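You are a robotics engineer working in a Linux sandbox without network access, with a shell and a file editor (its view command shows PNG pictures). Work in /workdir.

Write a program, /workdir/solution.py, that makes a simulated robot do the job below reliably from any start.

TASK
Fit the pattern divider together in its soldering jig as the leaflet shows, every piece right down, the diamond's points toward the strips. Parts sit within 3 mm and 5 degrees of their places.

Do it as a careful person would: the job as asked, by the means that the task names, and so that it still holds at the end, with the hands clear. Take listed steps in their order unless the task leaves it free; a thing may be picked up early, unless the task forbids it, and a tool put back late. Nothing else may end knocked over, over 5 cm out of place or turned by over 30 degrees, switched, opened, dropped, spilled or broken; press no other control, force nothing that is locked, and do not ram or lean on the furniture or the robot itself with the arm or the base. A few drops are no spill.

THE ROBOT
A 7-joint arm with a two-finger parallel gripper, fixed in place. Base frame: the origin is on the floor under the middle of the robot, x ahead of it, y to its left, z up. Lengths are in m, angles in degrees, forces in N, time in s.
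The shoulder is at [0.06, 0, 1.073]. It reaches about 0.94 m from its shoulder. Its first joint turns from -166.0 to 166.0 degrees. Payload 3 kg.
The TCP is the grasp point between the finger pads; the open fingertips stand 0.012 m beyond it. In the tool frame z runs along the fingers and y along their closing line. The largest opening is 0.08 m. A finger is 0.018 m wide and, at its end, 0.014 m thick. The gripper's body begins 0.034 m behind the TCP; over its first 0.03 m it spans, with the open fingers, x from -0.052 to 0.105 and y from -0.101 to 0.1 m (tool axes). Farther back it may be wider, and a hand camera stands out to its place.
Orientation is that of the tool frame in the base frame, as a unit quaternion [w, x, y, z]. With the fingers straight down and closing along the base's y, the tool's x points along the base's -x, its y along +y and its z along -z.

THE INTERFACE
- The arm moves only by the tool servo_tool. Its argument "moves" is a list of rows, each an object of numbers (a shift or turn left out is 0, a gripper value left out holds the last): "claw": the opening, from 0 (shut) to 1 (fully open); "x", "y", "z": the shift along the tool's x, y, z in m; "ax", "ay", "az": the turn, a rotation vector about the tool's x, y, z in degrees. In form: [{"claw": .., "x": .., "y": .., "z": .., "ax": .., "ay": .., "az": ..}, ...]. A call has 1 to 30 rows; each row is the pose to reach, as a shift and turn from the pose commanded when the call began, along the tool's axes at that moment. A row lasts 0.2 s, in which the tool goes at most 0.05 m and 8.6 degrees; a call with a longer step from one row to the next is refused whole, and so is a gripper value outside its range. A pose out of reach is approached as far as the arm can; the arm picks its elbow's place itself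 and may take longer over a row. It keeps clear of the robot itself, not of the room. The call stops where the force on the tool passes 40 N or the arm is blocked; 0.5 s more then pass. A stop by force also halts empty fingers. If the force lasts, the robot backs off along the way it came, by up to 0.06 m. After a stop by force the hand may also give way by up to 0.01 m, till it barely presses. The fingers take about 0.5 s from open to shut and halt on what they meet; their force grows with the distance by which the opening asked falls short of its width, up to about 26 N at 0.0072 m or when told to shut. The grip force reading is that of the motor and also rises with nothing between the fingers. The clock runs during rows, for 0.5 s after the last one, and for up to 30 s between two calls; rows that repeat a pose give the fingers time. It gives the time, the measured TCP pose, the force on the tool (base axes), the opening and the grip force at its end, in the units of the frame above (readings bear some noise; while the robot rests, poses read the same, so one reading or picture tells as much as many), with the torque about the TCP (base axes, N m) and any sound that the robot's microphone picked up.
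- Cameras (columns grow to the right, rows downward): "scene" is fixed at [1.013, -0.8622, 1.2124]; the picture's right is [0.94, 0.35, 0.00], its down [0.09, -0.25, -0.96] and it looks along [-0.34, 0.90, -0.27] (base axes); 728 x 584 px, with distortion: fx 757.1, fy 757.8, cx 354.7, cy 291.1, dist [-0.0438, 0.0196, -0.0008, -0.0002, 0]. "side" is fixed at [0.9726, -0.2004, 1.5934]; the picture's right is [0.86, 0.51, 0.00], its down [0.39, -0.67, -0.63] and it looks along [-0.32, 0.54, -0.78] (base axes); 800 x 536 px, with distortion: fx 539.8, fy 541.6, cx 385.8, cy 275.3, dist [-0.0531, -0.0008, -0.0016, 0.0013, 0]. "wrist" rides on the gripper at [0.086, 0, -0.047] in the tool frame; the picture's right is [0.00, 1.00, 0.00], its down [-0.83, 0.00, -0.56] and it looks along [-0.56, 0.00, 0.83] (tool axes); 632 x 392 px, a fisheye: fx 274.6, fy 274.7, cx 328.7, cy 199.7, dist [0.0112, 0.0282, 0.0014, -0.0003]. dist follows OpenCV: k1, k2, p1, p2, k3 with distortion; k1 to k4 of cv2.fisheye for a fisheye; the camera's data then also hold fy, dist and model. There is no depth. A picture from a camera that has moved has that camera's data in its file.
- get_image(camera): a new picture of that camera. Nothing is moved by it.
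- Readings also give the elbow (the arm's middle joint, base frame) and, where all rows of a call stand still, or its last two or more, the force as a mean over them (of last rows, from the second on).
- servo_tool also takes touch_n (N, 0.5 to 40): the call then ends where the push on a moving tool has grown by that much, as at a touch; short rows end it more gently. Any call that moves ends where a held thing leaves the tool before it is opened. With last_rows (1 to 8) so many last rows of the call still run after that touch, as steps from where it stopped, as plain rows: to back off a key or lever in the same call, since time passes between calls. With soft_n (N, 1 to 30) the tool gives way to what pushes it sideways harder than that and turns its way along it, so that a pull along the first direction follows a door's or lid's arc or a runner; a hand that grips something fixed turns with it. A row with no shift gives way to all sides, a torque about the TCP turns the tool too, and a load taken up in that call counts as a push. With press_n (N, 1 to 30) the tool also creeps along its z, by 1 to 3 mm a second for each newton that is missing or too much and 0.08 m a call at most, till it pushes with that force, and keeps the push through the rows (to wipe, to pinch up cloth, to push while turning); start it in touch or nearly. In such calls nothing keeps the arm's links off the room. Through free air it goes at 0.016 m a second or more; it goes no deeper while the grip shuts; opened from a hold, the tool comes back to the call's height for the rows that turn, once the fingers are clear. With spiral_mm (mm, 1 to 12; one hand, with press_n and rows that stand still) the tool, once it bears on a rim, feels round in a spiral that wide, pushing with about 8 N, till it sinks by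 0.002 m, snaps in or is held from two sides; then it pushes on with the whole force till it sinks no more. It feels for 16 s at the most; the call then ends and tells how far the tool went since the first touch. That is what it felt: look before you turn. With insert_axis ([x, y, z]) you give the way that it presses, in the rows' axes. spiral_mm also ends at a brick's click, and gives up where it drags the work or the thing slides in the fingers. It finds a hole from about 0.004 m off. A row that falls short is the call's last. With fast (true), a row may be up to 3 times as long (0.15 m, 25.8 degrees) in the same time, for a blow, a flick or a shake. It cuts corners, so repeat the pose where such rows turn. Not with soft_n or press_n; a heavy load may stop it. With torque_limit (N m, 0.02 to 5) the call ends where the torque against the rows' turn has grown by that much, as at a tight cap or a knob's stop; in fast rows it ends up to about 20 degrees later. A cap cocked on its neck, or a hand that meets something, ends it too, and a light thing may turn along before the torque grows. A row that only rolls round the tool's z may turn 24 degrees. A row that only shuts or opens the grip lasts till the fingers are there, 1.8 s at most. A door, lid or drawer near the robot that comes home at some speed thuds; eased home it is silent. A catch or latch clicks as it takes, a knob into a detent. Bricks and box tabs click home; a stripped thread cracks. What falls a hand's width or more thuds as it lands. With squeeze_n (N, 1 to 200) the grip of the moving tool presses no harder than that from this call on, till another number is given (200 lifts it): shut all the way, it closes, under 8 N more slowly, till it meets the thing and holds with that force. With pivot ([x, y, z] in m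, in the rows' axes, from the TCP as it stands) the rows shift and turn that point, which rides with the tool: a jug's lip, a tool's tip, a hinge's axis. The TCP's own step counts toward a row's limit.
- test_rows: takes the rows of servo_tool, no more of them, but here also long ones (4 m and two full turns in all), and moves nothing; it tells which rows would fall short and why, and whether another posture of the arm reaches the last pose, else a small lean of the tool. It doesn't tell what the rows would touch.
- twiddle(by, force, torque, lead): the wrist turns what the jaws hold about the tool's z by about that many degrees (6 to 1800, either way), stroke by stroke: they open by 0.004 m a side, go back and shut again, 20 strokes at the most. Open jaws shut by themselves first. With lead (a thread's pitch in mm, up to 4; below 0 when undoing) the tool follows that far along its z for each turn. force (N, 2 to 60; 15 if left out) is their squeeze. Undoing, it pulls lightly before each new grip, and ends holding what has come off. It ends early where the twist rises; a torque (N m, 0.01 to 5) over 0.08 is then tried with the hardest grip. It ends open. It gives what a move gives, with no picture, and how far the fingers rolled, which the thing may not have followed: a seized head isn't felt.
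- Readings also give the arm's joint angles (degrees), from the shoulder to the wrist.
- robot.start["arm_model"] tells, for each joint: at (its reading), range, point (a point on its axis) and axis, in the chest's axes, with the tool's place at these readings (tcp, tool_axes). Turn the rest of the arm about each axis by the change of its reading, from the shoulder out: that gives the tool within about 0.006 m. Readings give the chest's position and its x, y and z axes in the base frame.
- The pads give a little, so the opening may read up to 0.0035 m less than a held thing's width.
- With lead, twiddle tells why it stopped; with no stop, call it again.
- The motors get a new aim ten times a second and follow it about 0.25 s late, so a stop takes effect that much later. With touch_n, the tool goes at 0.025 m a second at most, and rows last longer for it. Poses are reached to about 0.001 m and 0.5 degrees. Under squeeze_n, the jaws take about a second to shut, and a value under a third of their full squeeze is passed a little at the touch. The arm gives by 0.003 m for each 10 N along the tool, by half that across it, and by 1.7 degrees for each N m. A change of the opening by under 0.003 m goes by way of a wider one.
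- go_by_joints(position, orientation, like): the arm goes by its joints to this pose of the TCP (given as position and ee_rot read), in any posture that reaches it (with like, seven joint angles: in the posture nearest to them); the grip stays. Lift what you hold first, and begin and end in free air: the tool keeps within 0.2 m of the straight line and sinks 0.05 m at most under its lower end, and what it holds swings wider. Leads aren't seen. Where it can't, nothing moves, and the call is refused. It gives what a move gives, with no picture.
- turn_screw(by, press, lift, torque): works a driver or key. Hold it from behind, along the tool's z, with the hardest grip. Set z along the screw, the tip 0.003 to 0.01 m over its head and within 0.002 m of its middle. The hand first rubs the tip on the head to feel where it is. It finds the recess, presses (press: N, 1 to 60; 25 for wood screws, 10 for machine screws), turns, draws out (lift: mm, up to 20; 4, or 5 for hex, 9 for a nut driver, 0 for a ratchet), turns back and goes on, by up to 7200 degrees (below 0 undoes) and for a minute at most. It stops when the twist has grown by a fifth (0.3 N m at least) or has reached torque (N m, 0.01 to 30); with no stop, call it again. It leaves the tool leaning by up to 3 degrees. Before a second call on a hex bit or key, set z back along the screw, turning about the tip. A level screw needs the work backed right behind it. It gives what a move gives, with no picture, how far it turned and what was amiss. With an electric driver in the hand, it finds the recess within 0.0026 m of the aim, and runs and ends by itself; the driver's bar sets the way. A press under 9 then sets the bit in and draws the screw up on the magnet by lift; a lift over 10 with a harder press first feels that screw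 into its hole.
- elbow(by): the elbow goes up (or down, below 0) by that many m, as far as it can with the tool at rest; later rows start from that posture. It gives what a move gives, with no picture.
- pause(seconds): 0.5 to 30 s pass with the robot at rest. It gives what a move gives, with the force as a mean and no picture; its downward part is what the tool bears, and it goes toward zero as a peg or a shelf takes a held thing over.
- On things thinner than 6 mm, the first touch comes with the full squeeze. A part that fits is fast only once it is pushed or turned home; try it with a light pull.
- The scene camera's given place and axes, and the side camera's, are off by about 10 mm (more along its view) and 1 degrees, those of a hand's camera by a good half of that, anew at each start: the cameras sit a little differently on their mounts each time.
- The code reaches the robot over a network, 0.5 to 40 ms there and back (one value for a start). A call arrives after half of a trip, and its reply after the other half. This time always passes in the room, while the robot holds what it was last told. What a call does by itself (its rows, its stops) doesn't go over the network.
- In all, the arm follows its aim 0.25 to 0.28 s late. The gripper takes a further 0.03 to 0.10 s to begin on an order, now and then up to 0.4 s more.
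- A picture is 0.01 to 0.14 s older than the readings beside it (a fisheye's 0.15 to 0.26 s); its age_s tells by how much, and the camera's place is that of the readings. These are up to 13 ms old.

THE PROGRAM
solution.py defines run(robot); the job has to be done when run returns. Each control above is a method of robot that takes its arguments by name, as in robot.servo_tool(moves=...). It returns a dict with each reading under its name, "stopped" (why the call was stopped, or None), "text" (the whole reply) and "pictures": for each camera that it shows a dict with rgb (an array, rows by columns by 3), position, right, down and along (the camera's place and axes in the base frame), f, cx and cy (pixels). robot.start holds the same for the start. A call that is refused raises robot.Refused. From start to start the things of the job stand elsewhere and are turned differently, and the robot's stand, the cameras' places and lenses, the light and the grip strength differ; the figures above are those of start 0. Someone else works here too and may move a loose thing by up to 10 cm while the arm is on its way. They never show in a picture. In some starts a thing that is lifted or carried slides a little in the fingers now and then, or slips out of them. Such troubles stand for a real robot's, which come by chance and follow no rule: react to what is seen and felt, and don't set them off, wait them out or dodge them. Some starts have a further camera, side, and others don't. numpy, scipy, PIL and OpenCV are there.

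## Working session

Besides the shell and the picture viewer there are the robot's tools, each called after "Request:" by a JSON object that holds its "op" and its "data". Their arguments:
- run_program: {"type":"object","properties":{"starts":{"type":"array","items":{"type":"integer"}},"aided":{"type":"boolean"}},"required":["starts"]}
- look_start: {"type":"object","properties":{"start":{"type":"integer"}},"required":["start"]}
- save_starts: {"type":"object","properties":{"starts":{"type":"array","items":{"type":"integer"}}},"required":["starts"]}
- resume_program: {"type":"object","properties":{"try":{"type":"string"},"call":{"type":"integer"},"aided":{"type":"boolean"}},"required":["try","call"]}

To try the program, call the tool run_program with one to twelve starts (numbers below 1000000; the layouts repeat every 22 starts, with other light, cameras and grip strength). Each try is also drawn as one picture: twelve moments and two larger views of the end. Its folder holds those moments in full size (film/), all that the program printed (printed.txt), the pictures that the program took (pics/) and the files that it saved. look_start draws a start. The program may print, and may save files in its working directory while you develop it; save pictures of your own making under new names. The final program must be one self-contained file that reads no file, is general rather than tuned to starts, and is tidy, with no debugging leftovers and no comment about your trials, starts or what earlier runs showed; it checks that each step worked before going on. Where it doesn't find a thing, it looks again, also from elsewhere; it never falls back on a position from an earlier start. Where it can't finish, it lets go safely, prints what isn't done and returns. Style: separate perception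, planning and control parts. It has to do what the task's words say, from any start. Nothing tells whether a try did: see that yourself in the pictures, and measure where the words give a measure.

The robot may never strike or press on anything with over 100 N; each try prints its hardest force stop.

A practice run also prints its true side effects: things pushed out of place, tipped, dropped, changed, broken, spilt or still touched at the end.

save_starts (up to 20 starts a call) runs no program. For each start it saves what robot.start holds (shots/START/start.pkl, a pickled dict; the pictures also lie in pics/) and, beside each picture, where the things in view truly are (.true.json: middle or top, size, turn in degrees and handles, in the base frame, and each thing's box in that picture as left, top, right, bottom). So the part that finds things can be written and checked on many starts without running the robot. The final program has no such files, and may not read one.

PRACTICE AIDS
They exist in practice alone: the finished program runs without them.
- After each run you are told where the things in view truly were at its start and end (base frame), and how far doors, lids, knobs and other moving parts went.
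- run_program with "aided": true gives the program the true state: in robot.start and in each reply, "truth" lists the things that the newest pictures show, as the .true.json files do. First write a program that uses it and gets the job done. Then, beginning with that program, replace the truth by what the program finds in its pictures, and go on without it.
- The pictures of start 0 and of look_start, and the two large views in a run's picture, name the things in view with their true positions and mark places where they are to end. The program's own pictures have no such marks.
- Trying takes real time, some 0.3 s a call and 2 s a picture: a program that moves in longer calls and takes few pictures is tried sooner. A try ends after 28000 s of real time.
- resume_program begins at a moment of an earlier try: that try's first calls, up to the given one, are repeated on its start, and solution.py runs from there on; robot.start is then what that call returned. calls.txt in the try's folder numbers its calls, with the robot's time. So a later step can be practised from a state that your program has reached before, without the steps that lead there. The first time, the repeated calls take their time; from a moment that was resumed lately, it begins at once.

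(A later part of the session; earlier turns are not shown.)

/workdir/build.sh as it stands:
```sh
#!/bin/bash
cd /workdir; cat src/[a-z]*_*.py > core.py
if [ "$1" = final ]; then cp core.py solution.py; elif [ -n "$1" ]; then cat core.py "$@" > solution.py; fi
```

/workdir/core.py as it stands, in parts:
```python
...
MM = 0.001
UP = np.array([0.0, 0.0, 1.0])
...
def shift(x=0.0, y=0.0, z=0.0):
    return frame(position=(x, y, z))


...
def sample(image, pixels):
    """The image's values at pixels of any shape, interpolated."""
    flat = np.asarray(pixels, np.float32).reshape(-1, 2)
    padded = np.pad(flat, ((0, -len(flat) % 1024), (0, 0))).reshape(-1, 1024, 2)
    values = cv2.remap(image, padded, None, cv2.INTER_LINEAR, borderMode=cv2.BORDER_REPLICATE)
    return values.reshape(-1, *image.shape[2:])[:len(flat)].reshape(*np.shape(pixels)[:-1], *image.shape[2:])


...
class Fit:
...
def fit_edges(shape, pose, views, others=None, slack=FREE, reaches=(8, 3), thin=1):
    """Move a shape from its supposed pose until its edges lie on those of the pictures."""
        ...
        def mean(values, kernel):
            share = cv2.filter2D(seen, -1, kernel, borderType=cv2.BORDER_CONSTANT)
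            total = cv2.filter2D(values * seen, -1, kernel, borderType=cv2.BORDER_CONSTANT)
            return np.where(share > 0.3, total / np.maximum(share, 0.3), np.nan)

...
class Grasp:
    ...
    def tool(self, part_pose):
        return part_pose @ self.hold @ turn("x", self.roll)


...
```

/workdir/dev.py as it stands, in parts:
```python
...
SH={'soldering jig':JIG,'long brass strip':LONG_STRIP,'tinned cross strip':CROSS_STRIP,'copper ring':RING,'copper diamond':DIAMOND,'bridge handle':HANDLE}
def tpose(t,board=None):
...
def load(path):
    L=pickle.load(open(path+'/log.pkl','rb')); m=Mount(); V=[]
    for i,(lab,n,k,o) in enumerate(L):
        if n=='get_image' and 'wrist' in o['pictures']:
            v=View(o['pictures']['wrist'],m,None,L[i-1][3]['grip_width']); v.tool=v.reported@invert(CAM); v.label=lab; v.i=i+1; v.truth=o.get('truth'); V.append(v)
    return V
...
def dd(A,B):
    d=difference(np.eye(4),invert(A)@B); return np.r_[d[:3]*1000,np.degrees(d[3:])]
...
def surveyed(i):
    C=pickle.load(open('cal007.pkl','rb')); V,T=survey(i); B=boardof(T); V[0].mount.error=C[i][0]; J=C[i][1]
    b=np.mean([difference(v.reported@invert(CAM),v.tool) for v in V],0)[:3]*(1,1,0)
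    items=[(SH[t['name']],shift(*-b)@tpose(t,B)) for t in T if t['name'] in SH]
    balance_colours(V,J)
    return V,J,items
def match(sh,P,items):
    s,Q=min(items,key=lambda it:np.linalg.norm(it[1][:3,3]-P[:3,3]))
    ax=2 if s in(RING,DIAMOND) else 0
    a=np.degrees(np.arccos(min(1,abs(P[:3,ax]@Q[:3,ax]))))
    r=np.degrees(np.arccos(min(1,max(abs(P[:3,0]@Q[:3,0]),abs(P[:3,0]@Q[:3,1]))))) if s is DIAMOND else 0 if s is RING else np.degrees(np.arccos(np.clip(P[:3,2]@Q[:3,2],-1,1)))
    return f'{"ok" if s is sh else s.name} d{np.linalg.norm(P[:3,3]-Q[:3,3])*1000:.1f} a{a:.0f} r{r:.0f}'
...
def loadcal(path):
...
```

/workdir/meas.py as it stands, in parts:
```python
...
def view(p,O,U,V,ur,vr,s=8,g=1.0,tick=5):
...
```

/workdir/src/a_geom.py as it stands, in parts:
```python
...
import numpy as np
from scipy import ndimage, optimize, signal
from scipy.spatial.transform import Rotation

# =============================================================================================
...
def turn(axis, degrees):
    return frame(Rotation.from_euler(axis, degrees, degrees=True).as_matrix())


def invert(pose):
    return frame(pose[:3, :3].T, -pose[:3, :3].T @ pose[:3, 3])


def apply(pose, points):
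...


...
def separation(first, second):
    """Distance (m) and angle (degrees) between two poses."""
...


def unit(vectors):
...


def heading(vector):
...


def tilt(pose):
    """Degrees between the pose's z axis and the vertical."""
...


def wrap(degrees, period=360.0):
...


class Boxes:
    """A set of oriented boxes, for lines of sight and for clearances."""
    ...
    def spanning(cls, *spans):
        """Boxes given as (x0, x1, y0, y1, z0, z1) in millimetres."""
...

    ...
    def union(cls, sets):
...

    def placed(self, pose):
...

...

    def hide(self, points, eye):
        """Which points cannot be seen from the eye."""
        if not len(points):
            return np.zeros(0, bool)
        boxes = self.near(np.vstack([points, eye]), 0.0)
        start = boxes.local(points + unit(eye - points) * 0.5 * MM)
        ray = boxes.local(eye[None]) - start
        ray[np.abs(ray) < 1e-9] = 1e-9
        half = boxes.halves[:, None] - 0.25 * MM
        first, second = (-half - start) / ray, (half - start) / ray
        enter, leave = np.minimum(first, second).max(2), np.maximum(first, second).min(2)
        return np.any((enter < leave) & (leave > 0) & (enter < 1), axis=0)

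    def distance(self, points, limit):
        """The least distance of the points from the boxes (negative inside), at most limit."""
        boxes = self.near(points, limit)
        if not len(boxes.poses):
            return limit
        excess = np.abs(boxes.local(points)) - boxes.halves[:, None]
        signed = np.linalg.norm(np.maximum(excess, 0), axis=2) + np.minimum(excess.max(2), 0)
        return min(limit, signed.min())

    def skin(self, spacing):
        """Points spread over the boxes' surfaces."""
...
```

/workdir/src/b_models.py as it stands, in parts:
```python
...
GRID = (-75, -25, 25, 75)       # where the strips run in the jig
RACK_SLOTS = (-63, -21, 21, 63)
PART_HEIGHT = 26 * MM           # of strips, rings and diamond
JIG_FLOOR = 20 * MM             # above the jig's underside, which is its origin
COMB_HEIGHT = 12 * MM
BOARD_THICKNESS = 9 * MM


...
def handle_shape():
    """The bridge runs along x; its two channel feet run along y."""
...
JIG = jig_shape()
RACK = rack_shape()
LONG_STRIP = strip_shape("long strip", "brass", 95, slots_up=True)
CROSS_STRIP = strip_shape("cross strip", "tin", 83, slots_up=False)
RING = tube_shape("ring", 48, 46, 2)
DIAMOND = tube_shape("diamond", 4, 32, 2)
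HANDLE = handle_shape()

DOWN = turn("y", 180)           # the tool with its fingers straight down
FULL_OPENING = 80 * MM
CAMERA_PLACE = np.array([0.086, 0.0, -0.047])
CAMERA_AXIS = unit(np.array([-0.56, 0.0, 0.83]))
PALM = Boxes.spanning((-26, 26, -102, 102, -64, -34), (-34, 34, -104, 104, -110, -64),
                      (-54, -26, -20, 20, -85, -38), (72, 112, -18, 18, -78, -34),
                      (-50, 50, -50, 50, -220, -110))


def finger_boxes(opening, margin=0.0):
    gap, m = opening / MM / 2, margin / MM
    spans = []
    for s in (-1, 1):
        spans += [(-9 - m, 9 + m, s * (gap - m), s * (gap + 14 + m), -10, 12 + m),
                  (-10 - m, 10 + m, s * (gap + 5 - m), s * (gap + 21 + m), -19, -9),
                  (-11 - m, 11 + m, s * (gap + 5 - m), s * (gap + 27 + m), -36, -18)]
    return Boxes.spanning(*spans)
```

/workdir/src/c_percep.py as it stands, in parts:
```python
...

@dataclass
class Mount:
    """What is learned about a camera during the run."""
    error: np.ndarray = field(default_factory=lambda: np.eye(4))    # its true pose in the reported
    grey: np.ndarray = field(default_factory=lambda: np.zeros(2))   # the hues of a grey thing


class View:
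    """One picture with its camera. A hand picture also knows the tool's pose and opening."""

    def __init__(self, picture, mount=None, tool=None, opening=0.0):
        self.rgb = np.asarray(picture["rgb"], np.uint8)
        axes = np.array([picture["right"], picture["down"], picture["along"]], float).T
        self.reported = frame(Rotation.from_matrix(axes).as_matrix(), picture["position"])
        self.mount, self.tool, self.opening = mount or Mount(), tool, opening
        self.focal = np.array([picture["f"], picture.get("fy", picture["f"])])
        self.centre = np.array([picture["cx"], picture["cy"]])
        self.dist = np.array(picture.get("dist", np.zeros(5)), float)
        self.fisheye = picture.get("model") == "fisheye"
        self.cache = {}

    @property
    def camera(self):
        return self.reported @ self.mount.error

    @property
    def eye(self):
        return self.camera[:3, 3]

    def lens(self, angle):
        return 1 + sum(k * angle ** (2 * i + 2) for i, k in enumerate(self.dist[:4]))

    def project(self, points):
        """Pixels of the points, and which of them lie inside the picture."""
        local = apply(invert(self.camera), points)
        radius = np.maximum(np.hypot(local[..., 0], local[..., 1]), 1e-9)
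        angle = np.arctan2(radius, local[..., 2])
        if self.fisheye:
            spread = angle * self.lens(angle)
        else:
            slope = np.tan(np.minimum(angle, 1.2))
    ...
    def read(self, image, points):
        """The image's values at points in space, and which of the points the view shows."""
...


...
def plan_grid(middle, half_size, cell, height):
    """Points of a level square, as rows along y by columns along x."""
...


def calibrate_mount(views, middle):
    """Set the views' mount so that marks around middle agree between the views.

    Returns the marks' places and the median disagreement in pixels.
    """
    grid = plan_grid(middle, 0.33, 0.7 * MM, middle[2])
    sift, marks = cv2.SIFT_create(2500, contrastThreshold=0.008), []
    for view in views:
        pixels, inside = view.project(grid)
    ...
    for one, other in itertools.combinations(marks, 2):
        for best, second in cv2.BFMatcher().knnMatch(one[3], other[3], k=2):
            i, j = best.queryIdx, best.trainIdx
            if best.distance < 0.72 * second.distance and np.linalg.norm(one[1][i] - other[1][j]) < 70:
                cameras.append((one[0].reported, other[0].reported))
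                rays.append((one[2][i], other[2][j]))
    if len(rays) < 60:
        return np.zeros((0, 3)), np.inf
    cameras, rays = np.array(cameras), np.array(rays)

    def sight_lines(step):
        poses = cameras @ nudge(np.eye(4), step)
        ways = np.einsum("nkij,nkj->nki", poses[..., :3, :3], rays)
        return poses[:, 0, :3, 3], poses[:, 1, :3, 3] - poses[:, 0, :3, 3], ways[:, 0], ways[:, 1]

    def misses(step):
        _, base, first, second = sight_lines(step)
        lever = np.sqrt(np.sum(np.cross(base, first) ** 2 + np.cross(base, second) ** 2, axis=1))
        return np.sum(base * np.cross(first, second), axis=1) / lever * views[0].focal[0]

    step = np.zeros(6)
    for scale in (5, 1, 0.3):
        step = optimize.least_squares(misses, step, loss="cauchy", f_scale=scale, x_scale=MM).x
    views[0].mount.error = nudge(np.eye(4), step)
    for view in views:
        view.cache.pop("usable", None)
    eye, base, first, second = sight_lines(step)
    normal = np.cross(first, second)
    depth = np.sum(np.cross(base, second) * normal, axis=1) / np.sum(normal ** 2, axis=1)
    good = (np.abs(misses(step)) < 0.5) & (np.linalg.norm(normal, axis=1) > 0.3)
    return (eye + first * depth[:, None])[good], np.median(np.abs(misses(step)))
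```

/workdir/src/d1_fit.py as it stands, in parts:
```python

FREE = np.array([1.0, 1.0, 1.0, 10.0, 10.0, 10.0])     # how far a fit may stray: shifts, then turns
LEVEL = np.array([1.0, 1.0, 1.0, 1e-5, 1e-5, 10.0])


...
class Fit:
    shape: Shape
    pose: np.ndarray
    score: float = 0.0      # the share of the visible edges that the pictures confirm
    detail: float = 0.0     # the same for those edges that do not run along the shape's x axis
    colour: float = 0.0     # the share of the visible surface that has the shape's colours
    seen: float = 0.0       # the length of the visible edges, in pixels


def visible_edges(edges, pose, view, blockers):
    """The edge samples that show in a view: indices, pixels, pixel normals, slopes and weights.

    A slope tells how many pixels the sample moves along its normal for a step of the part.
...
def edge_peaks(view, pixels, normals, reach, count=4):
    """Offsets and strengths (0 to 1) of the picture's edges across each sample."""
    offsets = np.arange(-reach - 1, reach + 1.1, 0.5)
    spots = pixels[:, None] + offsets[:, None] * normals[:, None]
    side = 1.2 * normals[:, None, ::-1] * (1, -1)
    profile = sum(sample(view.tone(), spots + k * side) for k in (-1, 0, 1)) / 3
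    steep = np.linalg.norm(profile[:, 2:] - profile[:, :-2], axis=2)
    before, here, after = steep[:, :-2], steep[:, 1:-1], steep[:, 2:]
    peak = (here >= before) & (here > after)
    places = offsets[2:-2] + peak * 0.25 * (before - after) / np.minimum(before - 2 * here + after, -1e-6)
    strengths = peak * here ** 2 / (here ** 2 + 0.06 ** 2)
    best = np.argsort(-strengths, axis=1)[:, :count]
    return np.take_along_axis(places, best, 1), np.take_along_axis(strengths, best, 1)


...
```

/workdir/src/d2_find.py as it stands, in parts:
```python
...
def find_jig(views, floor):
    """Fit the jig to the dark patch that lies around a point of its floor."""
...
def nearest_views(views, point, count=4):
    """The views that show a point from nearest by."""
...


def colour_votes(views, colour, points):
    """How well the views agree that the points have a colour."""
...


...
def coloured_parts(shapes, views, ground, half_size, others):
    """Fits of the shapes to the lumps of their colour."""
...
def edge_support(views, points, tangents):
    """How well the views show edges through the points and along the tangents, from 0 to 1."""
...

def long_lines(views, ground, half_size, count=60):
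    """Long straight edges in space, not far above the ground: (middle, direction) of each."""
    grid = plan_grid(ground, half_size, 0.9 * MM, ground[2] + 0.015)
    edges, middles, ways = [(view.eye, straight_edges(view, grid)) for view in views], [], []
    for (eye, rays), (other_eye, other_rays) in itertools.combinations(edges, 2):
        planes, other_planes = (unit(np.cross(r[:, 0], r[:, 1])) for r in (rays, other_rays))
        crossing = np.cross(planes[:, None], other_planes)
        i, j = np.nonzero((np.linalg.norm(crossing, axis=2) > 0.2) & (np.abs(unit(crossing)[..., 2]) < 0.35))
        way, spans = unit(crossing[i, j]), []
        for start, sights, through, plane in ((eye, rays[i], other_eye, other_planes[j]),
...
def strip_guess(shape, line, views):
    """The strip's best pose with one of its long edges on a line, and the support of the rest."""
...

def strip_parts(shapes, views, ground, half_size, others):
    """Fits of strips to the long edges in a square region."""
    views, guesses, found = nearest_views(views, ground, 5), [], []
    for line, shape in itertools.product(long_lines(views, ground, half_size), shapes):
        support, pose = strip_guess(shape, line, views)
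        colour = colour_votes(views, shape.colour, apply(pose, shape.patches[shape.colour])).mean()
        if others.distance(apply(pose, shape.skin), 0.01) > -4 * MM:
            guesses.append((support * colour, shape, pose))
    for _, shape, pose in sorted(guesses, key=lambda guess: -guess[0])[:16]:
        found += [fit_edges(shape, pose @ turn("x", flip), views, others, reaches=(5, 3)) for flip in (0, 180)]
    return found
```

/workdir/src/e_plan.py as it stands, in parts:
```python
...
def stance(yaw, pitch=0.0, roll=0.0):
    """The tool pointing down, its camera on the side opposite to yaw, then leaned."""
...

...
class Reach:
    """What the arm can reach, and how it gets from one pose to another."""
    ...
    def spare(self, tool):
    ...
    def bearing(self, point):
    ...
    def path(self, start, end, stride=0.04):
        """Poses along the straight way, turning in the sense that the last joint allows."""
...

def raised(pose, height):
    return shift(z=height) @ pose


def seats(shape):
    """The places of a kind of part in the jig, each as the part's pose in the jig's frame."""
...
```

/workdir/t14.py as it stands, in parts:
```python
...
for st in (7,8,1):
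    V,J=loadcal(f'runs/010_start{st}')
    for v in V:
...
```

```bash
cd /workdir && cat > t15.py <<'E'
from dev import *
import core
np.set_printoptions(precision=2)
def make(g):
  def edge_peaks(view, pixels, normals, reach, count=4):
    offsets = np.arange(-reach - 1, reach + 1.1, 0.5)
    spots = pixels[:, None] + offsets[:, None] * normals[:, None]
    side = 1.2 * normals[:, None, ::-1] * (1, -1)
    tone = sum(sample(view.tone(), spots + k * side) for k in (-1, 0, 1)) / 3
    profile=np.exp(g*tone)/g if g else tone
    steep = np.linalg.norm(profile[:, 2:] - profile[:, :-2], axis=2)
    before, here, after = steep[:, :-2], steep[:, 1:-1], steep[:, 2:]
    peak = (here >= before) & (here > after)
    places = offsets[2:-2] + peak * 0.25 * (before - after) / np.minimum(before - 2 * here + after, -1e-6)
    c=np.linalg.norm(tone[:,3:-1]-tone[:,1:-3],axis=2)
    strengths = peak * c ** 2 / (c ** 2 + 0.06 ** 2)
    best = np.argsort(-strengths, axis=1)[:, :count]
    return np.take_along_axis(places, best, 1), np.take_along_axis(strengths, best, 1)
  return edge_peaks
for st in (7,8,1,5):
  V,J=loadcal(f'runs/010_start{st}'); C=[]
  for v in V:
        if v.label not in('hover','lift','grip'): continue
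        t=min([t for t in v.truth if t['name'] in SH and 'jig' not in t['name']],key=lambda t:np.linalg.norm(t['centre']-v.tool[:3,3]))
        if np.linalg.norm(t['centre']-v.tool[:3,3])>.035 or t['tilt']>3: continue
        sh=SH[t['name']]; P=shift(*-v.bias)@tpose(dict(t,tilt=0))
        P[:3,:3]=Rotation.align_vectors([v.tool[:3,1],UP],[[0,1,0],[0,0,1]],weights=[100,1])[0].as_matrix()
        C.append((v,sh,P))
  for g in (0,1,2.2):
    core.edge_peaks=make(g); R={}
    for v,sh,P in C:
        slack=np.array([.003,.001,.01,.01,.05,.01])
        f=max([fit_edges(sh,P@shift(0,0,z*MM),[v],None,slack,(8,4,3)) for z in (-3,0,3)],key=lambda f:f.score)
        R.setdefault(sh.name+('' if v.label=='hover' or 'strip' not in sh.name else ' rack'),[]).append(np.r_[dd(P,f.pose)[[0,2]],f.score])
    print(st,g,' | '.join(f'{k[0]+k[-2:]} {np.mean(r,0)} s{np.std(r,0)[:2]}' for k,r in R.items() if k[0] in 'lcr'))
E
python t15.py
```

```text
7 0 lck [-0.29  0.24  0.73] s[0.32 0.89] | lip [-0.27 -0.42  0.76] s[0.07 1.2 ] | cck [-0.67 -0.3   0.76] s[0.38 2.47] | cip [-1.24  0.26  0.77] s[0.28 0.93] | rng [-0.76  0.51  0.78] s[0.44 0.33]
7 1 lck [-0.34  0.25  0.74] s[0.31 0.83] | lip [-0.27 -0.46  0.79] s[0.07 1.31] | cck [-0.52 -1.84  0.76] s[0.48 3.18] | cip [-0.9  -1.81  0.78] s[0.27 1.15] | rng [-0.98  0.68  0.84] s[0.38 0.33]
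7 2.2 lck [-0.37  0.24  0.73] s[0.3  0.98] | lip [-0.21 -0.47  0.78] s[0.07 1.3 ] | cck [-0.38 -3.02  0.73] s[0.57 3.74] | cip [-0.69 -2.86  0.76] s[0.23 0.78] | rng [-1.06  0.74  0.82] s[0.36 0.36]
8 0 lck [ 0.54 -0.75  0.7 ] s[0.23 0.76] | lip [ 0.09 -1.23  0.76] s[0.3  0.35] | cck [ 0.52 -1.64  0.74] s[0.13 0.8 ] | cip [0.44 1.51 0.76] s[0.17 1.3 ] | rng [ 0.78 -1.34  0.8 ] s[0.31 0.29]
8 1 lck [ 0.64 -1.49  0.71] s[0.22 0.6 ] | lip [ 0.18 -1.3   0.76] s[0.28 0.38] | cck [ 0.56 -2.97  0.75] s[0.16 1.36] | cip [ 0.58 -0.48  0.78] s[0.17 0.66] | rng [ 0.54 -1.19  0.88] s[0.27 0.3 ]
8 2.2 lck [ 0.73 -1.58  0.7 ] s[0.29 0.62] | lip [ 0.36 -1.49  0.72] s[0.22 0.31] | cck [ 0.62 -4.28  0.73] s[0.2 1.7] | cip [ 0.71 -1.78  0.77] s[0.16 0.2 ] | rng [ 0.45 -1.14  0.86] s[0.29 0.32]
1 0 lck [-0.11  1.79  0.69] s[0.47 0.64] | lip [-0.27  1.54  0.73] s[0.37 0.5 ] | cck [0.09 3.08 0.75] s[0.48 3.31] | cip [0.34 6.84 0.85] s[0.73 0.95] | rng [-0.12  0.82  0.73] s[0.34 0.29]
1 1 lck [-0.1   1.91  0.7 ] s[0.18 0.77] | lip [0.22 1.32 0.75] s[0.48 0.54] | cck [-0.04  0.89  0.75] s[0.4  3.64] | cip [0.01 3.83 0.84] s[0.48 0.95] | rng [-0.23  0.91  0.78] s[0.31 0.25]
1 2.2 lck [0.15 1.24 0.69] s[0.26 1.21] | lip [0.44 1.15 0.74] s[0.7  0.73] | cck [-0.01 -1.28  0.76] s[0.55 3.86] | cip [-0.16  0.46  0.81] s[0.35 1.51] | rng [-0.23  0.92  0.78] s[0.31 0.23]
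5 0 lck [-0.33  0.76  0.69] s[1.25 2.67] | lip [-0.74  2.56  0.74] s[0.27 0.28] | cck [0.21 0.89 0.73] s[0.26 0.98] | cip [-0.16  2.57  0.74] s[0.48 1.52] | rng [ 0.61 -0.96  0.76] s[0.28 0.4 ]
5 1 lck [ 0.1  -0.95  0.7 ] s[1.06 1.71] | lip [-0.32  1.54  0.75] s[0.29 1.03] | cck [0.26 0.27 0.74] s[0.26 1.13] | cip [0.03 1.37 0.76] s[0.48 1.68] | rng [ 0.31 -0.77  0.85] s[0.14 0.29]
5 2.2 lck [ 0.3  -0.4   0.73] s[0.88 0.61] | lip [ 0.55 -0.5   0.78] s[0.54 0.76] | cck [ 0.34 -0.61  0.72] s[0.28 1.3 ] | cip [ 0.44 -1.49  0.76] s[0.35 0.99] | rng [ 0.13 -0.65  0.85] s[0.12 0.28]
```

```bash
cd /workdir && python - <<'E'
s=open('src/a_geom.py').read()
a=s.index('    def hide(self'); b=s.index('    def distance(self')
s=s[:a]+'''    def crossings(self, starts, rays, margin):
        """Where lines, given in each box's axes, enter and leave the boxes grown by a margin."""
        rays, half = np.where(np.abs(rays) < 1e-9, 1e-9, rays), self.halves[:, None] + margin
        first, second = (-half - starts) / rays, (half - starts) / rays
        return np.minimum(first, second).max(2), np.maximum(first, second).min(2)

    def hide(self, points, eye):
        """Which points cannot be seen from the eye."""
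        if not len(points):
            return np.zeros(0, bool)
        boxes = self.near(np.vstack([points, eye]), 0.0)
        starts = boxes.local(points + unit(eye - points) * 0.5 * MM)
        enter, leave = boxes.crossings(starts, boxes.local(eye[None]) - starts, -0.25 * MM)
        return np.any((enter < leave) & (leave > 0) & (enter < 1), axis=0)

    def headroom(self, points, margin):
        """How far the boxes must rise to pass over all the points with a margin."""
        enter, leave = self.crossings(self.local(points), -self.poses[:, None, 2, :3], margin)
        return leave[enter < leave].max(initial=-np.inf)

    def bottom(self):
        return np.min(self.poses[:, 2, 3] - np.sum(np.abs(self.poses[:, 2, :3]) * self.halves, axis=1))

'''+s[b:]
s=s.replace("from scipy import ndimage, optimize, signal\nfrom scipy.spatial.transform","from scipy import ndimage, optimize, signal\nfrom scipy.spatial import cKDTree\nfrom scipy.spatial.transform")
s=s.replace('''def invert(pose):''','''def raised(pose, height):
    return shift(z=height) @ pose


def invert(pose):''')
open('src/a_geom.py','w').write(s)

s=open('src/b_models.py').read()
s=s.replace('''HANDLE = handle_shape()
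''','''HANDLE = handle_shape()
STRIPS, TUBES = (LONG_STRIP, CROSS_STRIP), (RING, DIAMOND)

LEVEL_IN_JIG = JIG_FLOOR + PART_HEIGHT / 2
SEATS = {   # the parts' poses in the jig, in the order of the leaflet
    LONG_STRIP: [shift(0, y * MM, LEVEL_IN_JIG) for y in GRID],
    CROSS_STRIP: [shift(x * MM, 0, LEVEL_IN_JIG) @ turn("z", 90) for x in GRID],
    RING: [shift(x * MM, y * MM, LEVEL_IN_JIG) for x in (-50, 50) for y in (-50, 50)],
    DIAMOND: [shift(z=LEVEL_IN_JIG) @ turn("z", 45)],
    HANDLE: [shift(z=LEVEL_IN_JIG + 35 * MM) @ turn("z", 90)],
}
RIM = {     # how far over its seat a part is stopped if it misses its slots or its cell
    LONG_STRIP: COMB_HEIGHT, CROSS_STRIP: PART_HEIGHT, RING: PART_HEIGHT, DIAMOND: PART_HEIGHT, HANDLE: 9 * MM,
}


def variants(shape, pose):
    """The poses in which the shape looks just as it does in this one."""
    step = {RING: 15, DIAMOND: 90}.get(shape, 180)
    flips = (0, 180) if shape in TUBES else (0,)
    return [pose @ turn("x", flip) @ turn("z", angle) for flip in flips for angle in range(0, 360, step)]


def rack_slots(rack):
    return [rack @ shift(0, y * MM, PART_HEIGHT / 2) for y in RACK_SLOTS]

''')
s=s.replace("BOARD_THICKNESS = 9 * MM\n","RAIL_HEIGHT = 10.5 * MM\nRAIL_END = 78 * MM              # from the middle of a rack\n")
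s+='''

def hand_boxes(opening):
    return Boxes.union([PALM, finger_boxes(opening)])
'''
s=s.replace("CAMERA_PLACE = np.array([0.086, 0.0, -0.047])","FINGERTIP = 12 * MM             # beyond the TCP\nCAMERA_PLACE = np.array([0.086, 0.0, -0.047])")
open('src/b_models.py','w').write(s)

s=open('src/d1_fit.py').read()
old=s[s.index('    profile = sum(sample(view.tone()'):s.index('    best = np.argsort(-strengths')]
s=s.replace(old,'''    tones = sum(sample(view.tone(), spots + k * side) for k in (-1, 0, 1)) / 3
    steep = np.linalg.norm(np.exp(tones[:, 2:]) - np.exp(tones[:, :-2]), axis=2)
    before, here, after = steep[:, :-2], steep[:, 1:-1], steep[:, 2:]
    peak = (here >= before) & (here > after)
    places = offsets[2:-2] + peak * 0.25 * (before - after) / np.minimum(before - 2 * here + after, -1e-6)
    contrast = np.sum((tones[:, 3:-1] - tones[:, 1:-3]) ** 2, axis=2)
    strengths = peak * contrast / (contrast + 0.06 ** 2)
''')
s=s.replace('''FREE = np.array([1.0, 1.0, 1.0, 10.0, 10.0, 10.0])     # how far a fit may stray: shifts, then turns
LEVEL = np.array([1.0, 1.0, 1.0, 1e-5, 1e-5, 10.0])
''','''# How far a fit may stray from its first pose: shifts (m), then turns (rad), in the part's axes.
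FREE = np.array([1.0, 1.0, 1.0, 10.0, 10.0, 10.0])
LEVEL = np.array([1.0, 1.0, 1.0, 1e-5, 1e-5, 10.0])
FLAT = np.array([0.003, 0.003, 1e-5, 1e-5, 1e-5, 0.02])
SLOTTED = np.array([0.002, 0.0005, 0.0001, 0.05, 0.001, 0.005])
PINCHED = np.array([0.003, 0.0005, 0.005, 0.005, 0.05, 0.005])
NEAR = np.array([0.001, 0.001, 0.001, 0.05, 0.03, 0.03])
''')
s=s.replace('''    seen: float = 0.0       # the length of the visible edges, in pixels
''','''    seen: float = 0.0       # the length of the visible edges, in pixels

    @property
    def merit(self):
        return self.score * self.detail * min(self.colour, 0.6)
''')
open('src/d1_fit.py','w').write(s)

s=open('src/c_percep.py').read()
a=s.index('def calibrate_mount'); b=s.index('    cameras, rays = np.array(cameras)')
s=s[:a]+'''def features(view, middle):
    """Small marks around middle, seen from above: their places on the level, rays and looks."""
    if "features" not in view.cache:
        grid = plan_grid(middle, 0.36, 0.75 * MM, middle[2])
        plan, seen = view.read(cv2.cvtColor(view.rgb, cv2.COLOR_RGB2GRAY), grid)
        sift = cv2.SIFT_create(2500, contrastThreshold=0.008)
        keys, looks = sift.detectAndCompute(plan, ndimage.minimum_filter(seen, 15).astype(np.uint8))
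        small = [i for i, key in enumerate(keys) if key.size < 10]
        view.cache["features"] = None
        if len(small) > 2:
            spots = sample(grid.astype(np.float32), np.array([keys[i].pt for i in small]) - 0.25)
            view.cache["features"] = spots, view.rays(view.project(spots)[0]), looks[small]
    return view.cache["features"]


def calibrate_mount(views, middle):
    """Set the views' mount so that marks around middle agree between them. Returns the marks' places."""
    cameras, rays = [], []
    for one, other in itertools.combinations([view for view in views if features(view, middle)], 2):
        (spots, ways, looks), (other_spots, other_ways, other_looks) = (features(v, middle) for v in (one, other))
        for best, second in cv2.BFMatcher().knnMatch(looks, other_looks, k=2):
            i, j = best.queryIdx, best.trainIdx
            if best.distance < 0.72 * second.distance and np.linalg.norm(spots[i] - other_spots[j]) < 0.12:
                cameras.append((one.reported, other.reported))
                rays.append((ways[i], other_ways[j]))
    if len(rays) < 60:
        return np.zeros((0, 3))
'''+s[b:]
s=s.replace('''        step = optimize.least_squares(misses, step, loss="cauchy", f_scale=scale, x_scale=MM).x
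''','''        step = optimize.least_squares(lambda s: np.r_[misses(s), 0.15 * s / usual], step, loss="cauchy",
                                      f_scale=scale, x_scale=MM).x
''').replace('''    step = np.zeros(6)
    for scale''','''    step, usual = np.zeros(6), np.array([4, 4, 10, 8, 8, 8]) * 0.001
    for scale''')
s=s.replace('''    return (eye + first * depth[:, None])[good], np.median(np.abs(misses(step)))
''','''    marks = (eye + first * depth[:, None])[good]
    return marks[cKDTree(marks).query_ball_point(marks, 0.015, return_length=True) > 3]


def reading_bias(views):
    """By how much the tool's position readings differ from the camera's, along the floor."""
    equations = [np.c_[view.tool[:3, :3], -np.eye(3)[:, :2]] for view in views]
    offsets = [view.reported[:3, 3] - apply(view.tool, CAMERA_PLACE) for view in views]
    return np.r_[np.linalg.lstsq(np.concatenate(equations), np.concatenate(offsets), rcond=None)[0][3:], 0]
''')
open('src/c_percep.py','w').write(s.rstrip()+'\n')

s=open('src/d2_find.py').read()
s=s.replace('''def long_lines(views, ground, half_size, count=60):
    """Long straight edges in space, not far above the ground: (middle, direction) of each."""''','''def long_lines(views, ground, half_size, count=80):
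    """Long straight edges in space, not far above the ground: (middle, direction) of each."""''')
a=s.index('def strip_parts')
s=s[:a]+'''def strip_parts(shapes, views, ground, half_size, others, earlier=()):
    """Fits of strips to those long edges that belong to nothing else and that earlier views lack."""
    views, earlier = nearest_views(views, ground, 5), nearest_views(earlier, ground, 5)
    guesses, found = [], []
    for middle, way in long_lines(views, ground, half_size):
        points = middle + np.outer(np.linspace(-0.07, 0.07, 29), way)
        if earlier and edge_support(earlier, points, way).mean() > 0.8 * edge_support(views, points, way).mean():
            continue
        for shape in shapes:
            support, pose = strip_guess(shape, (middle, way), views)
            colour = colour_votes(views, shape.colour, apply(pose, shape.patches[shape.colour])).mean()
            if others.distance(apply(pose, shape.skin), 0.01) > -4 * MM and (earlier or abs(pose[2, 2]) > 0.93):
                guesses.append((support * colour, shape, pose))
    for _, shape, pose in sorted(guesses, key=lambda guess: -guess[0])[:14]:
        found += [fit_edges(shape, pose @ turn("x", flip), views, others, reaches=(5, 3)) for flip in (0, 180)]
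    return found


def find_rack(strip, views, ground, others):
    """The rack in which a fitted strip stands with its three fellows, and their mean merit."""
    shape, found = strip.shape, []
    foot = shift(*strip.pose[:2, 3], ground[2]) @ turn("z", heading(strip.pose[:3, 0]))
    views = nearest_views(views, foot[:3, 3], 6)
    for slot in RACK_SLOTS:
        rack = foot @ shift(y=-slot * MM)
        standing = [shape.boxes.placed(pose) for pose in rack_slots(rack)]
        rails = fit_edges(RACK, rack, views, Boxes.union([others, *standing]), FLAT, (5, 3))
        fits = [fit_edges(shape, pose, views, Boxes.union([others, RACK.boxes.placed(rails.pose),
                                                           *standing[:k], *standing[k + 1:]]), SLOTTED, (5, 3))
                for k, pose in enumerate(rack_slots(rails.pose))]
        found.append((np.mean([fit.merit for fit in fits]), rails.pose))
    return max(found, key=lambda pair: pair[0])
'''
open('src/d2_find.py','w').write(s)
E
cat > src/d3_world.py <<'E'


@dataclass(eq=False)
class Part:
    shape: Shape
    pose: np.ndarray
    views: list             # the pictures that show it in this pose
    felt: bool = False      # it has been felt to be right down in its seat
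    misses: int = 0         # how often it could not be taken from here

    @property
    def place(self):
        return self.pose[:3, 3]

    @property
    def points(self):
        return apply(self.pose, self.shape.skin)


def misfit(shape, pose, seat):
    """How far a part is from a seat: sideways (m), upward (m), in its lean and its turn (degrees)."""
    local = invert(seat) @ pose
    height = apply(local, shape.skin)[:, 2].max() - shape.skin[:, 2].max()
    lean = min(tilt(local), 180 - tilt(local)) if shape in TUBES else tilt(local)
    angle = 0.0 if shape is RING else abs(wrap(heading(local[:3, 0]), 90 if shape is DIAMOND else 180))
    return np.hypot(*local[:2, 3]), height, lean, angle


class World:
    """Where the things are, as far as the pictures have shown."""

    def __init__(self):
        self.jig = None
        self.racks = {}                     # by the shape of their strips
        self.parts = []
        self.clutter = np.zeros((0, 3))     # points on other things that stand up from the bench
        self.first_views = []               # from before anything was moved
        self.quality = 1.0                  # the jig's score: what a right fit reaches with this camera

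    @property
    def ground(self):
        return self.jig[2, 3]

    def things(self, but=()):
        fixed = [(JIG, self.jig)] if self.jig is not None and JIG not in but else []
        fixed += [(RACK, rack) for rack in self.racks.values()]
        return fixed + [(part.shape, part.pose) for part in self.parts if part not in but]

    def boxes(self, *but):
        return Boxes.union(shape.boxes.placed(pose) for shape, pose in self.things(but))

    def points(self, *but):
        return np.concatenate([self.clutter] + [apply(pose, shape.skin) for shape, pose in self.things(but)])

    def missing(self):
        """The shapes of which not all parts are known."""
        return [shape for shape in SEATS if sum(part.shape is shape for part in self.parts) < len(SEATS[shape])]

    def in_jig(self, part):
        return bool(np.all(np.abs(apply(invert(self.jig), part.points)[:, :2]) < 0.1, axis=1).any())

    def seat_under(self, part):
        """The seat that a part is in, though perhaps not right down."""
        for seat in SEATS[part.shape]:
            aside, height, lean, angle = misfit(part.shape, part.pose, self.jig @ seat)
            if aside < 5 * MM and height < 0.6 * RIM[part.shape] and lean < 18 and angle < 12:
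                return self.jig @ seat
        return None

    def is_down(self, part):
        seat = self.seat_under(part)
        return seat is not None and (part.felt or misfit(part.shape, part.pose, seat)[1] < 2 * MM)

    def open_seats(self, shape):
        """The seats of a shape that lack a part which is right down."""
        down = [part.place for part in self.parts if part.shape is shape and self.is_down(part)]
        seats = [self.jig @ seat for seat in SEATS[shape]]
        return [seat for seat in seats if all(np.linalg.norm(seat[:3, 3] - place) > 0.02 for place in down)]

    def slot_under(self, part):
        """The rack's slot in which a strip stands."""
        for slot in rack_slots(self.racks[part.shape]) if part.shape in self.racks else ():
            aside, height, lean, angle = misfit(part.shape, part.pose, slot)
            if aside < 4 * MM and abs(height) < 2.5 * MM and lean < 18 and angle < 2:
                return slot
        return None

    def convincing(self, fit, bar=0.72):
        return min(fit.score, fit.detail / 0.8) > bar * self.quality and fit.colour > 0.25 and fit.seen > 60

    def confirm(self, part, views, bar=0.72):
        """Check a part against new views and refine its pose. False if it is no longer there."""
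        shape, others = part.shape, self.boxes(part)
        slack = NEAR if self.slot_under(part) is None else SLOTTED
        fit = fit_edges(shape, part.pose, views, others, slack, (7, 3))
        if not self.convincing(fit, bar):
            return False
        if separation(fit.pose, part.pose)[0] < 2.5 * MM:
            views = (views + part.views)[:5]
            fit = fit_edges(shape, fit.pose, views, others, FREE if slack is NEAR else slack, (3,))
        part.pose, part.views = fit.pose, views
        return True

    def move_jig(self, pose):
        """The jig takes the parts in it along."""
        for part in filter(self.in_jig, self.parts):
            part.pose, part.views = pose @ invert(self.jig) @ part.pose, []
        self.jig = pose

    def check_jig(self, views, held=None):
        """Follow a small shift of the jig. False if the views show that it has gone elsewhere."""
        fit = fit_edges(JIG, self.jig, views, Boxes.union([self.boxes(JIG), held or Boxes()]), FLAT, (10, 5, 3))
        if fit.seen > 300 and fit.score < 0.6 * self.quality:
            return False
        distance, angle = separation(fit.pose, self.jig)
        if fit.seen > 300 and (distance > 1.5 * MM or angle > 0.8):
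            self.move_jig(fit.pose)
        return True

    def adopt(self, fits, views):
        """Take the best convincing fits for missing parts, where nothing else is."""
        for fit in sorted(filter(self.convincing, fits), key=lambda fit: -fit.merit):
            part = Part(fit.shape, fit.pose, nearest_views(views, fit.pose[:3, 3]))
            shared = cKDTree(self.points()).query(part.points)[0] < 3.5 * MM
            if (fit.shape in self.missing() and shared.mean() < 0.45
                    and self.boxes().distance(part.points, 0.01) > -4 * MM
                    and -0.016 < part.points[:, 2].min() - self.ground < 0.075):
                self.parts.append(part)

    def find_strips(self, shape, views, ground, half_size):
        """Look in the rack's slots, then everywhere else."""
        if shape not in self.racks:
            strips = sorted(strip_parts([shape], views, ground, half_size, self.boxes()), key=lambda f: -f.merit)
            racks = [find_rack(strip, views, ground, self.boxes()) for strip in strips if tilt(strip.pose) < 20
                     and abs(strip.pose[2, 3] - PART_HEIGHT / 2 - ground[2]) < 4 * MM and self.convincing(strip)]
            merit, rack = max(racks[:3], key=lambda pair: pair[0], default=(0, None))
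            if merit < 0.25 * self.quality ** 2:
                return
            self.racks[shape] = rack
        for slot in rack_slots(self.racks[shape]):
            near = nearest_views(views, slot[:3, 3], 5)
            if all(np.linalg.norm(part.place - slot[:3, 3]) > 6 * MM for part in self.parts):
                self.adopt([fit_edges(shape, slot, near, self.boxes(), SLOTTED, (5, 3))], near)
        if shape in self.missing():
            earlier = [view for view in self.first_views if view not in views]
            self.adopt(strip_parts([shape], views, ground, half_size, self.boxes(), earlier), views)

    def update(self, views, middle, half_size=0.2):
        """Check the known parts around middle against new views, and look there for missing ones."""
        ground = np.r_[middle[:2], self.ground]
        for part in list(self.parts):
            near = [view for view in nearest_views(views, part.place) if view not in part.views]
            if len(near) > 1 and np.linalg.norm(part.place - ground) < 0.7 * half_size:
                if not self.confirm(part, near, 0.72 if self.seat_under(part) is None else 0.6):
                    self.parts.remove(part)
        for shapes in ([HANDLE], TUBES):
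            wanted = [shape for shape in shapes if shape in self.missing()]
            if wanted:
                self.adopt(coloured_parts(wanted, views, ground, half_size + 0.05, self.boxes()), views)
        for shape in STRIPS:
            if shape in self.missing():
                self.find_strips(shape, views, ground, half_size)

    def note_clutter(self, marks):
        """Keep those marks as obstacles that stand clear of the ground and of the known things."""
        self.clutter = np.zeros((0, 3))
        apart = cKDTree(self.points()[:, :2]).query(marks[:, :2])[0] > 0.025
        self.clutter = marks[apart & (marks[:, 2] > self.ground + (0.015 if self.parts else 0.07))]

    def in_hand(self, shape, held, view):
        """A held part's pose in the tool's frame, after any slide. None if the view does not show it."""
        pose = view.tool @ held
        for pitches in ((0,), (-24, -12, 12, 24)):
            starts = [raised(view.tool @ turn("y", pitch) @ held, -drop * MM)
                      for pitch in pitches for drop in (0, 3, 6, 9, 12, 15)]
            fits = [fit_edges(shape, start, [view], None, PINCHED, (10, 5, 3)) for start in starts]
            fit = max(fits, key=lambda fit: fit.score - 2 * separation(fit.pose, pose)[0])
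            if fit.score > 0.7 * self.quality:
                return invert(view.tool) @ fit.pose
        return None
E
python - <<'E'
s=open('/workdir/src/e_plan.py').read()
s=s[:s.index('def raised(pose, height)')]
s+='''@dataclass
class Grasp:
    hold: np.ndarray        # the tool in the frame of the hanging part
    width: float
    opening: float
    cost: float
    roll: float = 0.0       # the tool's further lean while it takes the part, in degrees
    tip: float = 0.0        # by how many degrees the part is let go short of upright
    drop: float = 0.0       # how far over its place the part is let go

    def pick(self, pose):
        return pose @ self.hold @ turn("x", self.roll)


def pinch(top, depth, place=0.0, pitch=0.0):
    """The tool whose fingertips reach a depth below a part's top (mm, and degrees)."""
    lowest = 12 * np.cos(np.radians(pitch)) + 9 * abs(np.sin(np.radians(pitch)))
    return shift(place * MM, 0, (top - depth + lowest) * MM) @ stance(0, pitch)


def upright_grasps(shape):
    """Ways to hold a part from above, so that it can go into its seat."""
    if shape in TUBES:
        width = 46 * MM if shape is RING else 32 * MM
        return [Grasp(pinch(13, depth, 0, pitch), width, width + gap * MM,
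                      abs(pitch) / 10 + (10 - depth) / 2 + (14 - gap) / 4, drop=(depth + 1.5) * MM)
                for depth, pitch, gap in itertools.product((10, 6), range(-36, 37, 12), (14, 8))]
    if shape is HANDLE:
        width, top, places, rolls = 18 * MM, 31, (0, -14, 14, -28, 28), range(-20, 21, 4)
    else:
        width, top, places, rolls = 2 * MM, 13, (0, -10, 10, -36, 36, -50, 50), range(-8, 9, 4)
    return [Grasp(pinch(top, depth, place, pitch), width, width + gap * MM,
                  abs(place) / 8 + abs(pitch) / 10 + abs(roll) / 2 + (19 - depth) / 7 + (16 - gap) / 2, roll)
            for place, pitch, roll, depth, gap
            in itertools.product(places, range(-40, 41, 8), rolls, (19, 12), (16, 9))]


def turning_grasps(shape):
    """Ways to hold a tube or the handle that lies on its side, so that the wrist can stand it up."""
    if shape is HANDLE:
        sites, width, tips = [shift(75 * MM, 0, 2 * MM) @ turn("z", a) for a in (-90, 90)], 2 * MM, (12, 20)
    else:
        sites, width, tips = [np.eye(4)], 46 * MM if shape is RING else 32 * MM, (10, 20, 30)
    return [Grasp(site @ stance(0, pitch) @ shift(z=-back * MM), width, width + gap * MM,
                  tip / 15 + back / 4 + (14 - gap) / 4, tip=tip)
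            for site, pitch, tip, back, gap
            in itertools.product(sites, range(30, 101, 10), tips, (0, 4, 8), (14, 8))]


def edge_grasps(rolls):
    """Ways to hold a strip across its width, the tool leaning by one of the rolls to its face."""
    grasps = []
    for side, roll, place, pitch, depth, gap in itertools.product(
            (-90, 90), rolls, (0, -12, 12, -34, 34), (0, -10, 10, -20, 20, -30, 30), (7, 4, 2), (14, 7)):
        across, up = 26 * abs(np.cos(np.radians(roll))), 26 * abs(np.sin(np.radians(roll)))
        if not pitch or depth > 2:
            hold = turn("x", side + roll) @ pinch(1 - up / 2, depth, place, pitch)
            cost = abs(place) / 12 + abs(pitch) / 6 + (7 - depth) / 5 + (14 - gap) / 4 + abs(roll) / 30
            grasps.append(Grasp(hold, across * MM, (across + 2 + gap) * MM, cost))
    return grasps


@dataclass
class Plan:
    purpose: str            # "seat", "park" or "erect"
    part: Part
    grasp: Grasp
    variant: np.ndarray     # turns the part's pose into the one that the grasp refers to
    goal: np.ndarray
    cost: float

    @property
    def pick(self):
        return self.grasp.pick(self.part.pose @ self.variant)


APPROACH = 0.05             # the straight way to a grasp, along the fingers
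LAY_OVERHANG = 5 * MM       # of a flat strip's middle beyond the rails' ends, so that it tips over them
ERECT_OPENING = 58 * MM


class Planner:
    """Chooses viewpoints, grasps and ways, clear of the world's things and within the arm's reach."""

    def __init__(self, reach, world):
        self.reach, self.world = reach, world

    def outlook(self, target, distance, swing=0.0, pitch=12.0, roll=0.0):
        """A pose whose camera looks at target, drawn back toward the robot as far as needed."""
        tool = stance(self.reach.bearing(target) + swing, pitch, roll)
        tool[:3, 3] = target - tool[:3, :3] @ (CAMERA_PLACE + CAMERA_AXIS * distance)
        hand, points = hand_boxes(FULL_OPENING), self.world.points()
        for _ in range(40):
            if self.reach.spare(tool) > 0.025 and hand.placed(tool).headroom(points, 0.04) < 0:
                break
            tool = shift(*0.01 * unit(self.reach.shoulder - tool[:3, 3])) @ tool
        return tool

    def circuit(self, target, distance=0.23):
        """Three viewpoints around a place."""
        return [self.outlook(target, distance, swing) for swing in (-65, 0, 65)]

    def beside(self, point, left, out=0.0):
        """The place to the left of a point and beyond it, as the robot sees it."""
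        return point + turn("z", self.reach.bearing(point))[:3, :3] @ (out, left, 0)

    def way(self, start, end, opening, load=None, margin=0.02):
        """Poses from over start to over end, as high as the hand and its load (boxes) need."""
        poses = [start] + self.reach.path(start, end, 0.03)
        if self.world.jig is None:
            return poses
        moving, points, rises = Boxes.union([hand_boxes(opening), load or Boxes()]), self.world.points(), []
        for pose in poses:
            boxes, near = moving.placed(pose), np.linalg.norm(points[:, :2] - pose[:2, 3], axis=1) < 0.22
            rises.append(max(boxes.headroom(points[near], margin), self.world.ground + margin - boxes.bottom(), 0))
        heights = np.array([pose[2, 3] for pose in poses])
        needed = np.where(np.array(rises) > 0, heights + rises, -np.inf)
        cruise = np.maximum(ndimage.maximum_filter1d(needed, 3, mode="nearest"), heights)
        return [raised(pose, rise) for pose, rise in zip(poses, cruise - heights)]

    def effort(self, tool):
        """How awkward a pose is for the arm."""
        lean = np.degrees(np.arccos(np.clip(-tool[2, 2], -1, 1)))
        return abs(self.reach.roll(tool) + 30) / 150 + 8 * abs(tool[2, 1]) + (lean / 35) ** 2

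    def feasible(self, tool, opening, points, floor):
        """Whether the hand can come to a pose along its fingers, and leave it upward."""
        if tool[2, 2] > -0.45 or not all(map(self.reach.allows, (tool, raised(tool, 0.07)))):
            return False
        near = apply(invert(tool), points[np.linalg.norm(points - tool[:3, 3], axis=1) < 0.24])
        hand = hand_boxes(opening)
        return (hand.placed(tool).bottom() > floor - 0.7 * MM and (not len(near) or min(
            hand.distance(near + (0, 0, back), 0.01) for back in (0, 0.012)) > 0.8 * MM))

    def transfer(self, purpose, part, grasps, goals, ignored=(), lean=180):
        """The plainest way to take a part that leans by less than lean to one of the goals, or None."""
        shape, points, best = part.shape, self.world.points(part, *ignored), None
        floor = min(self.world.ground, part.points[:, 2].min())
        turns = [variant for variant in variants(shape, np.eye(4)) if tilt(part.pose @ variant) < lean]
        for grasp in sorted(grasps if turns and goals else [], key=lambda grasp: grasp.cost)[part.misses:]:
            if best and grasp.cost + 0.5 > best.cost:
                break
            picks = sorted(((grasp.pick(part.pose @ v), v) for v in turns), key=lambda pair: self.effort(pair[0]))
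            pick = next((pair for pair in picks if self.feasible(pair[0], grasp.opening, points, floor)), None)
            put = pick and self.placing(shape, grasp, goals, points)
            if put:
                cost = grasp.cost + self.effort(pick[0]) + self.effort(put[0])
                if not best or cost < best.cost:
                    best = Plan(purpose, part, grasp, pick[1], put[1], cost)
        return best

    def placing(self, shape, grasp, goals, points):
        """The easiest goal for a part in a grasp: the tool's pose and the part's, or None."""
        options = []
        for goal in goals:
            if grasp.tip:
                goal = goal @ grasp.hold @ turn("y", -grasp.tip) @ invert(grasp.hold)
                goal = raised(goal, self.world.ground - shape.boxes.placed(goal).bottom())
            options.append((raised(goal @ grasp.hold, grasp.drop), goal))
        options.sort(key=lambda pair: self.effort(pair[0]))
        opening = grasp.width + 8 * MM
        return next((pair for pair in options if self.feasible(pair[0], opening, points, self.world.ground)), None)

    def vacant(self, shape, poses, points):
        """Those poses to which a part can be lowered without meeting anything."""
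        return [pose for pose in poses
                if shape.boxes.placed(raised(pose, 7 * MM)).headroom(points, 4 * MM) < 0]

    def seat_goals(self, shape, ignored=()):
        """The poses of a shape in its open seats that no stray part blocks; the outer ones go first."""
        world = self.world
        strays = [part.points for part in world.parts if part not in ignored and world.seat_under(part) is None]
        seats = self.vacant(shape, world.open_seats(shape), np.concatenate([world.clutter, *strays]))
        seats.sort(key=lambda seat: (-round(np.linalg.norm(seat[:2, 3] - world.jig[:2, 3]), 2),
                                     -np.linalg.norm(seat[:3, 3] - self.reach.shoulder)))
        return [pose for seat in seats[:1] for pose in variants(shape, seat) if tilt(pose) < 90]

    def parking_goals(self, shape, ignored=()):
        """Poses in the racks' free room: upright between the rails, or for a strip flat across them."""
        if shape in STRIPS:
            poses = [rack @ shift(0, y * MM, RAIL_HEIGHT + 5 * MM) @ turn("z", yaw) @ turn("x", side)
                     for rack in self.world.racks.values() for y in (-52, 52, 0)
                     for yaw in (0, 180) for side in (-90, 90)]
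        else:
            poses = [rack @ shift(0, y * MM, -shape.skin[:, 2].min()) @ turn("z", yaw)
                     for rack in self.world.racks.values() for y in (0, -45, 45) for yaw in range(0, 360, 30)]
        return self.vacant(shape, poses, self.world.points(*ignored))

    def rail_ends(self):
        """Frames on the board between the rails' ends, with y pointing into the rack."""
        return [rack @ turn("z", yaw) @ shift(y=-RAIL_END)
                for rack in self.world.racks.values() for yaw in (0, 180)]

    def erecting_goals(self, part, ignored=()):
        """Poses of a flat strip over rail ends at which there is room to stand it up."""
        points, goals = self.world.points(part, *ignored), []
        for end in self.rail_ends():
            front = apply(end, np.array([0, -0.02, 0]))
            tools = [end @ shift(0, MM, FINGERTIP + 1.5 * MM) @ stance(yaw) for yaw in (0, 180)]
            room = Boxes.spanning((-96, 96, -24, -3, 4, 30)).placed(end).distance(points, 0.01) > 0
            if (room and self.reach.spare(shift(*front) @ DOWN) > 0.02 and self.toward_board(end)
                    and any(self.feasible(tool, ERECT_OPENING, points, self.world.ground) for tool in tools)):
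                flat = end @ shift(0, -LAY_OVERHANG, RAIL_HEIGHT + MM) @ turn("x", -90)
                goals += variants(part.shape, flat)
        return goals

    def toward_board(self, end):
        """Whether rail ends face the jig or the robot, where the board goes on before them."""
        aims = (self.world.jig[:2, 3], self.reach.shoulder[:2])
        return any(unit(aim - end[:2, 3]) @ -end[:2, 1] > 0.7 for aim in aims)

    def for_part(self, part, ignored=()):
        """A plan that seats a part, or else one that brings it nearer to standing upright."""
        shape = part.shape
        plan = self.transfer("seat", part, upright_grasps(shape), self.seat_goals(shape, (part, *ignored)),
                             ignored, 50 if shape in TUBES else 28)
        if plan or tilt(part.pose) < 15:
            return plan
        parking = self.parking_goals(shape, (part, *ignored))
        if shape not in STRIPS:
            plan = self.transfer("park", part, turning_grasps(shape), parking, ignored)
        elif abs(tilt(part.pose) - 90) < 20:
            plan = self.transfer("erect", part, edge_grasps((0, -8, 8)), self.erecting_goals(part, ignored), ignored)
        else:
            roll = 90 - tilt(part.pose)
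            askew = [pose @ turn("x", a) for pose in parking for a in (roll, -roll)]
            plan = self.transfer("park", part, edge_grasps((roll, -roll)), askew, ignored)
        if plan:
            plan.cost += 20
        return plan

    def next_plan(self, shape):
        """What to do next for a shape: strays leave the jig first; a part in the way is put aside."""
        world = self.world
        loose = [part for part in world.parts if world.seat_under(part) is None]
        wanted = [part for part in loose if part.shape is shape]
        for group in (list(filter(world.in_jig, wanted)), wanted):
            plans = list(filter(None, map(self.for_part, group)))
            if plans:
                return min(plans, key=lambda plan: plan.cost + np.linalg.norm(plan.part.place - self.reach.shoulder))
        for other in loose:
            if other.shape not in STRIPS and any(self.for_part(part, [other]) for part in wanted if part is not other):
                goals = [goal for goal in self.parking_goals(other.shape, [other])
                         if np.linalg.norm(goal[:3, 3] - other.place) > 0.13]
                plan = self.transfer("park", other, upright_grasps(other.shape), goals, lean=45)
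                if plan:
                    return plan
        return None
'''
open('/workdir/src/e_plan.py','w').write(s)
E
./build.sh; cat > t16.py <<'E'
from dev import *
import sys
st0=pickle.load(open('shots/0/start.pkl','rb'))
for i in map(int,sys.argv[1:]):
    V,J,items=surveyed(i); t=time.time(); W=World(); f=find_jig(V,J[:3,3]+(0,0,.02)); W.jig,W.quality=f.pose,f.score; W.first_views=V
    P=Planner(Reach(st0),W)
    for left in(.27,-.27): W.update(V,P.beside(J[:3,3],left,-.03),.22)
    print(i,round(time.time()-t),round(W.quality,2),[s.name for s in W.missing()],' | '.join(p.shape.name[0]+' '+match(p.shape,p.pose,items)[3:] for p in W.parts))
E
python t16.py 0 3 6 9
```

```text
Traceback (most recent call last):
  File "/workdir/t16.py", line 7, in <module>
    for left in(.27,-.27): W.update(V,P.beside(J[:3,3],left,-.03),.22)
                           ~~~~~~~~^^^^^^^^^^^^^^^^^^^^^^^^^^^^^^^^^^^
  File "/workdir/core.py", line 1029, in update
    self.adopt(coloured_parts(wanted, views, ground, half_size + 0.05, self.boxes()), views)
               ~~~~~~~~~~~~~~^^^^^^^^^^^^^^^^^^^^^^^^^^^^^^^^^^^^^^^^^^^^^^^^^^^^^^^
  File "/workdir/core.py", line 757, in coloured_parts
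    for pose in colour_guesses(shape, spot, near)[:12 if shape is HANDLE else None]]
                ~~~~~~~~~~~~~~^^^^^^^^^^^^^^^^^^^
  File "/workdir/core.py", line 744, in colour_guesses
    match = np.mean([votes[c][cells[c][:, None] + moves @ strides].mean(0) for c in cells], axis=0)
                     ~~~~~~~~^^^^^^^^^^^^^^^^^^^^^^^^^^^^^^^^^^^^^
IndexError: index 251268 is out of bounds for axis 0 with size 250047
```

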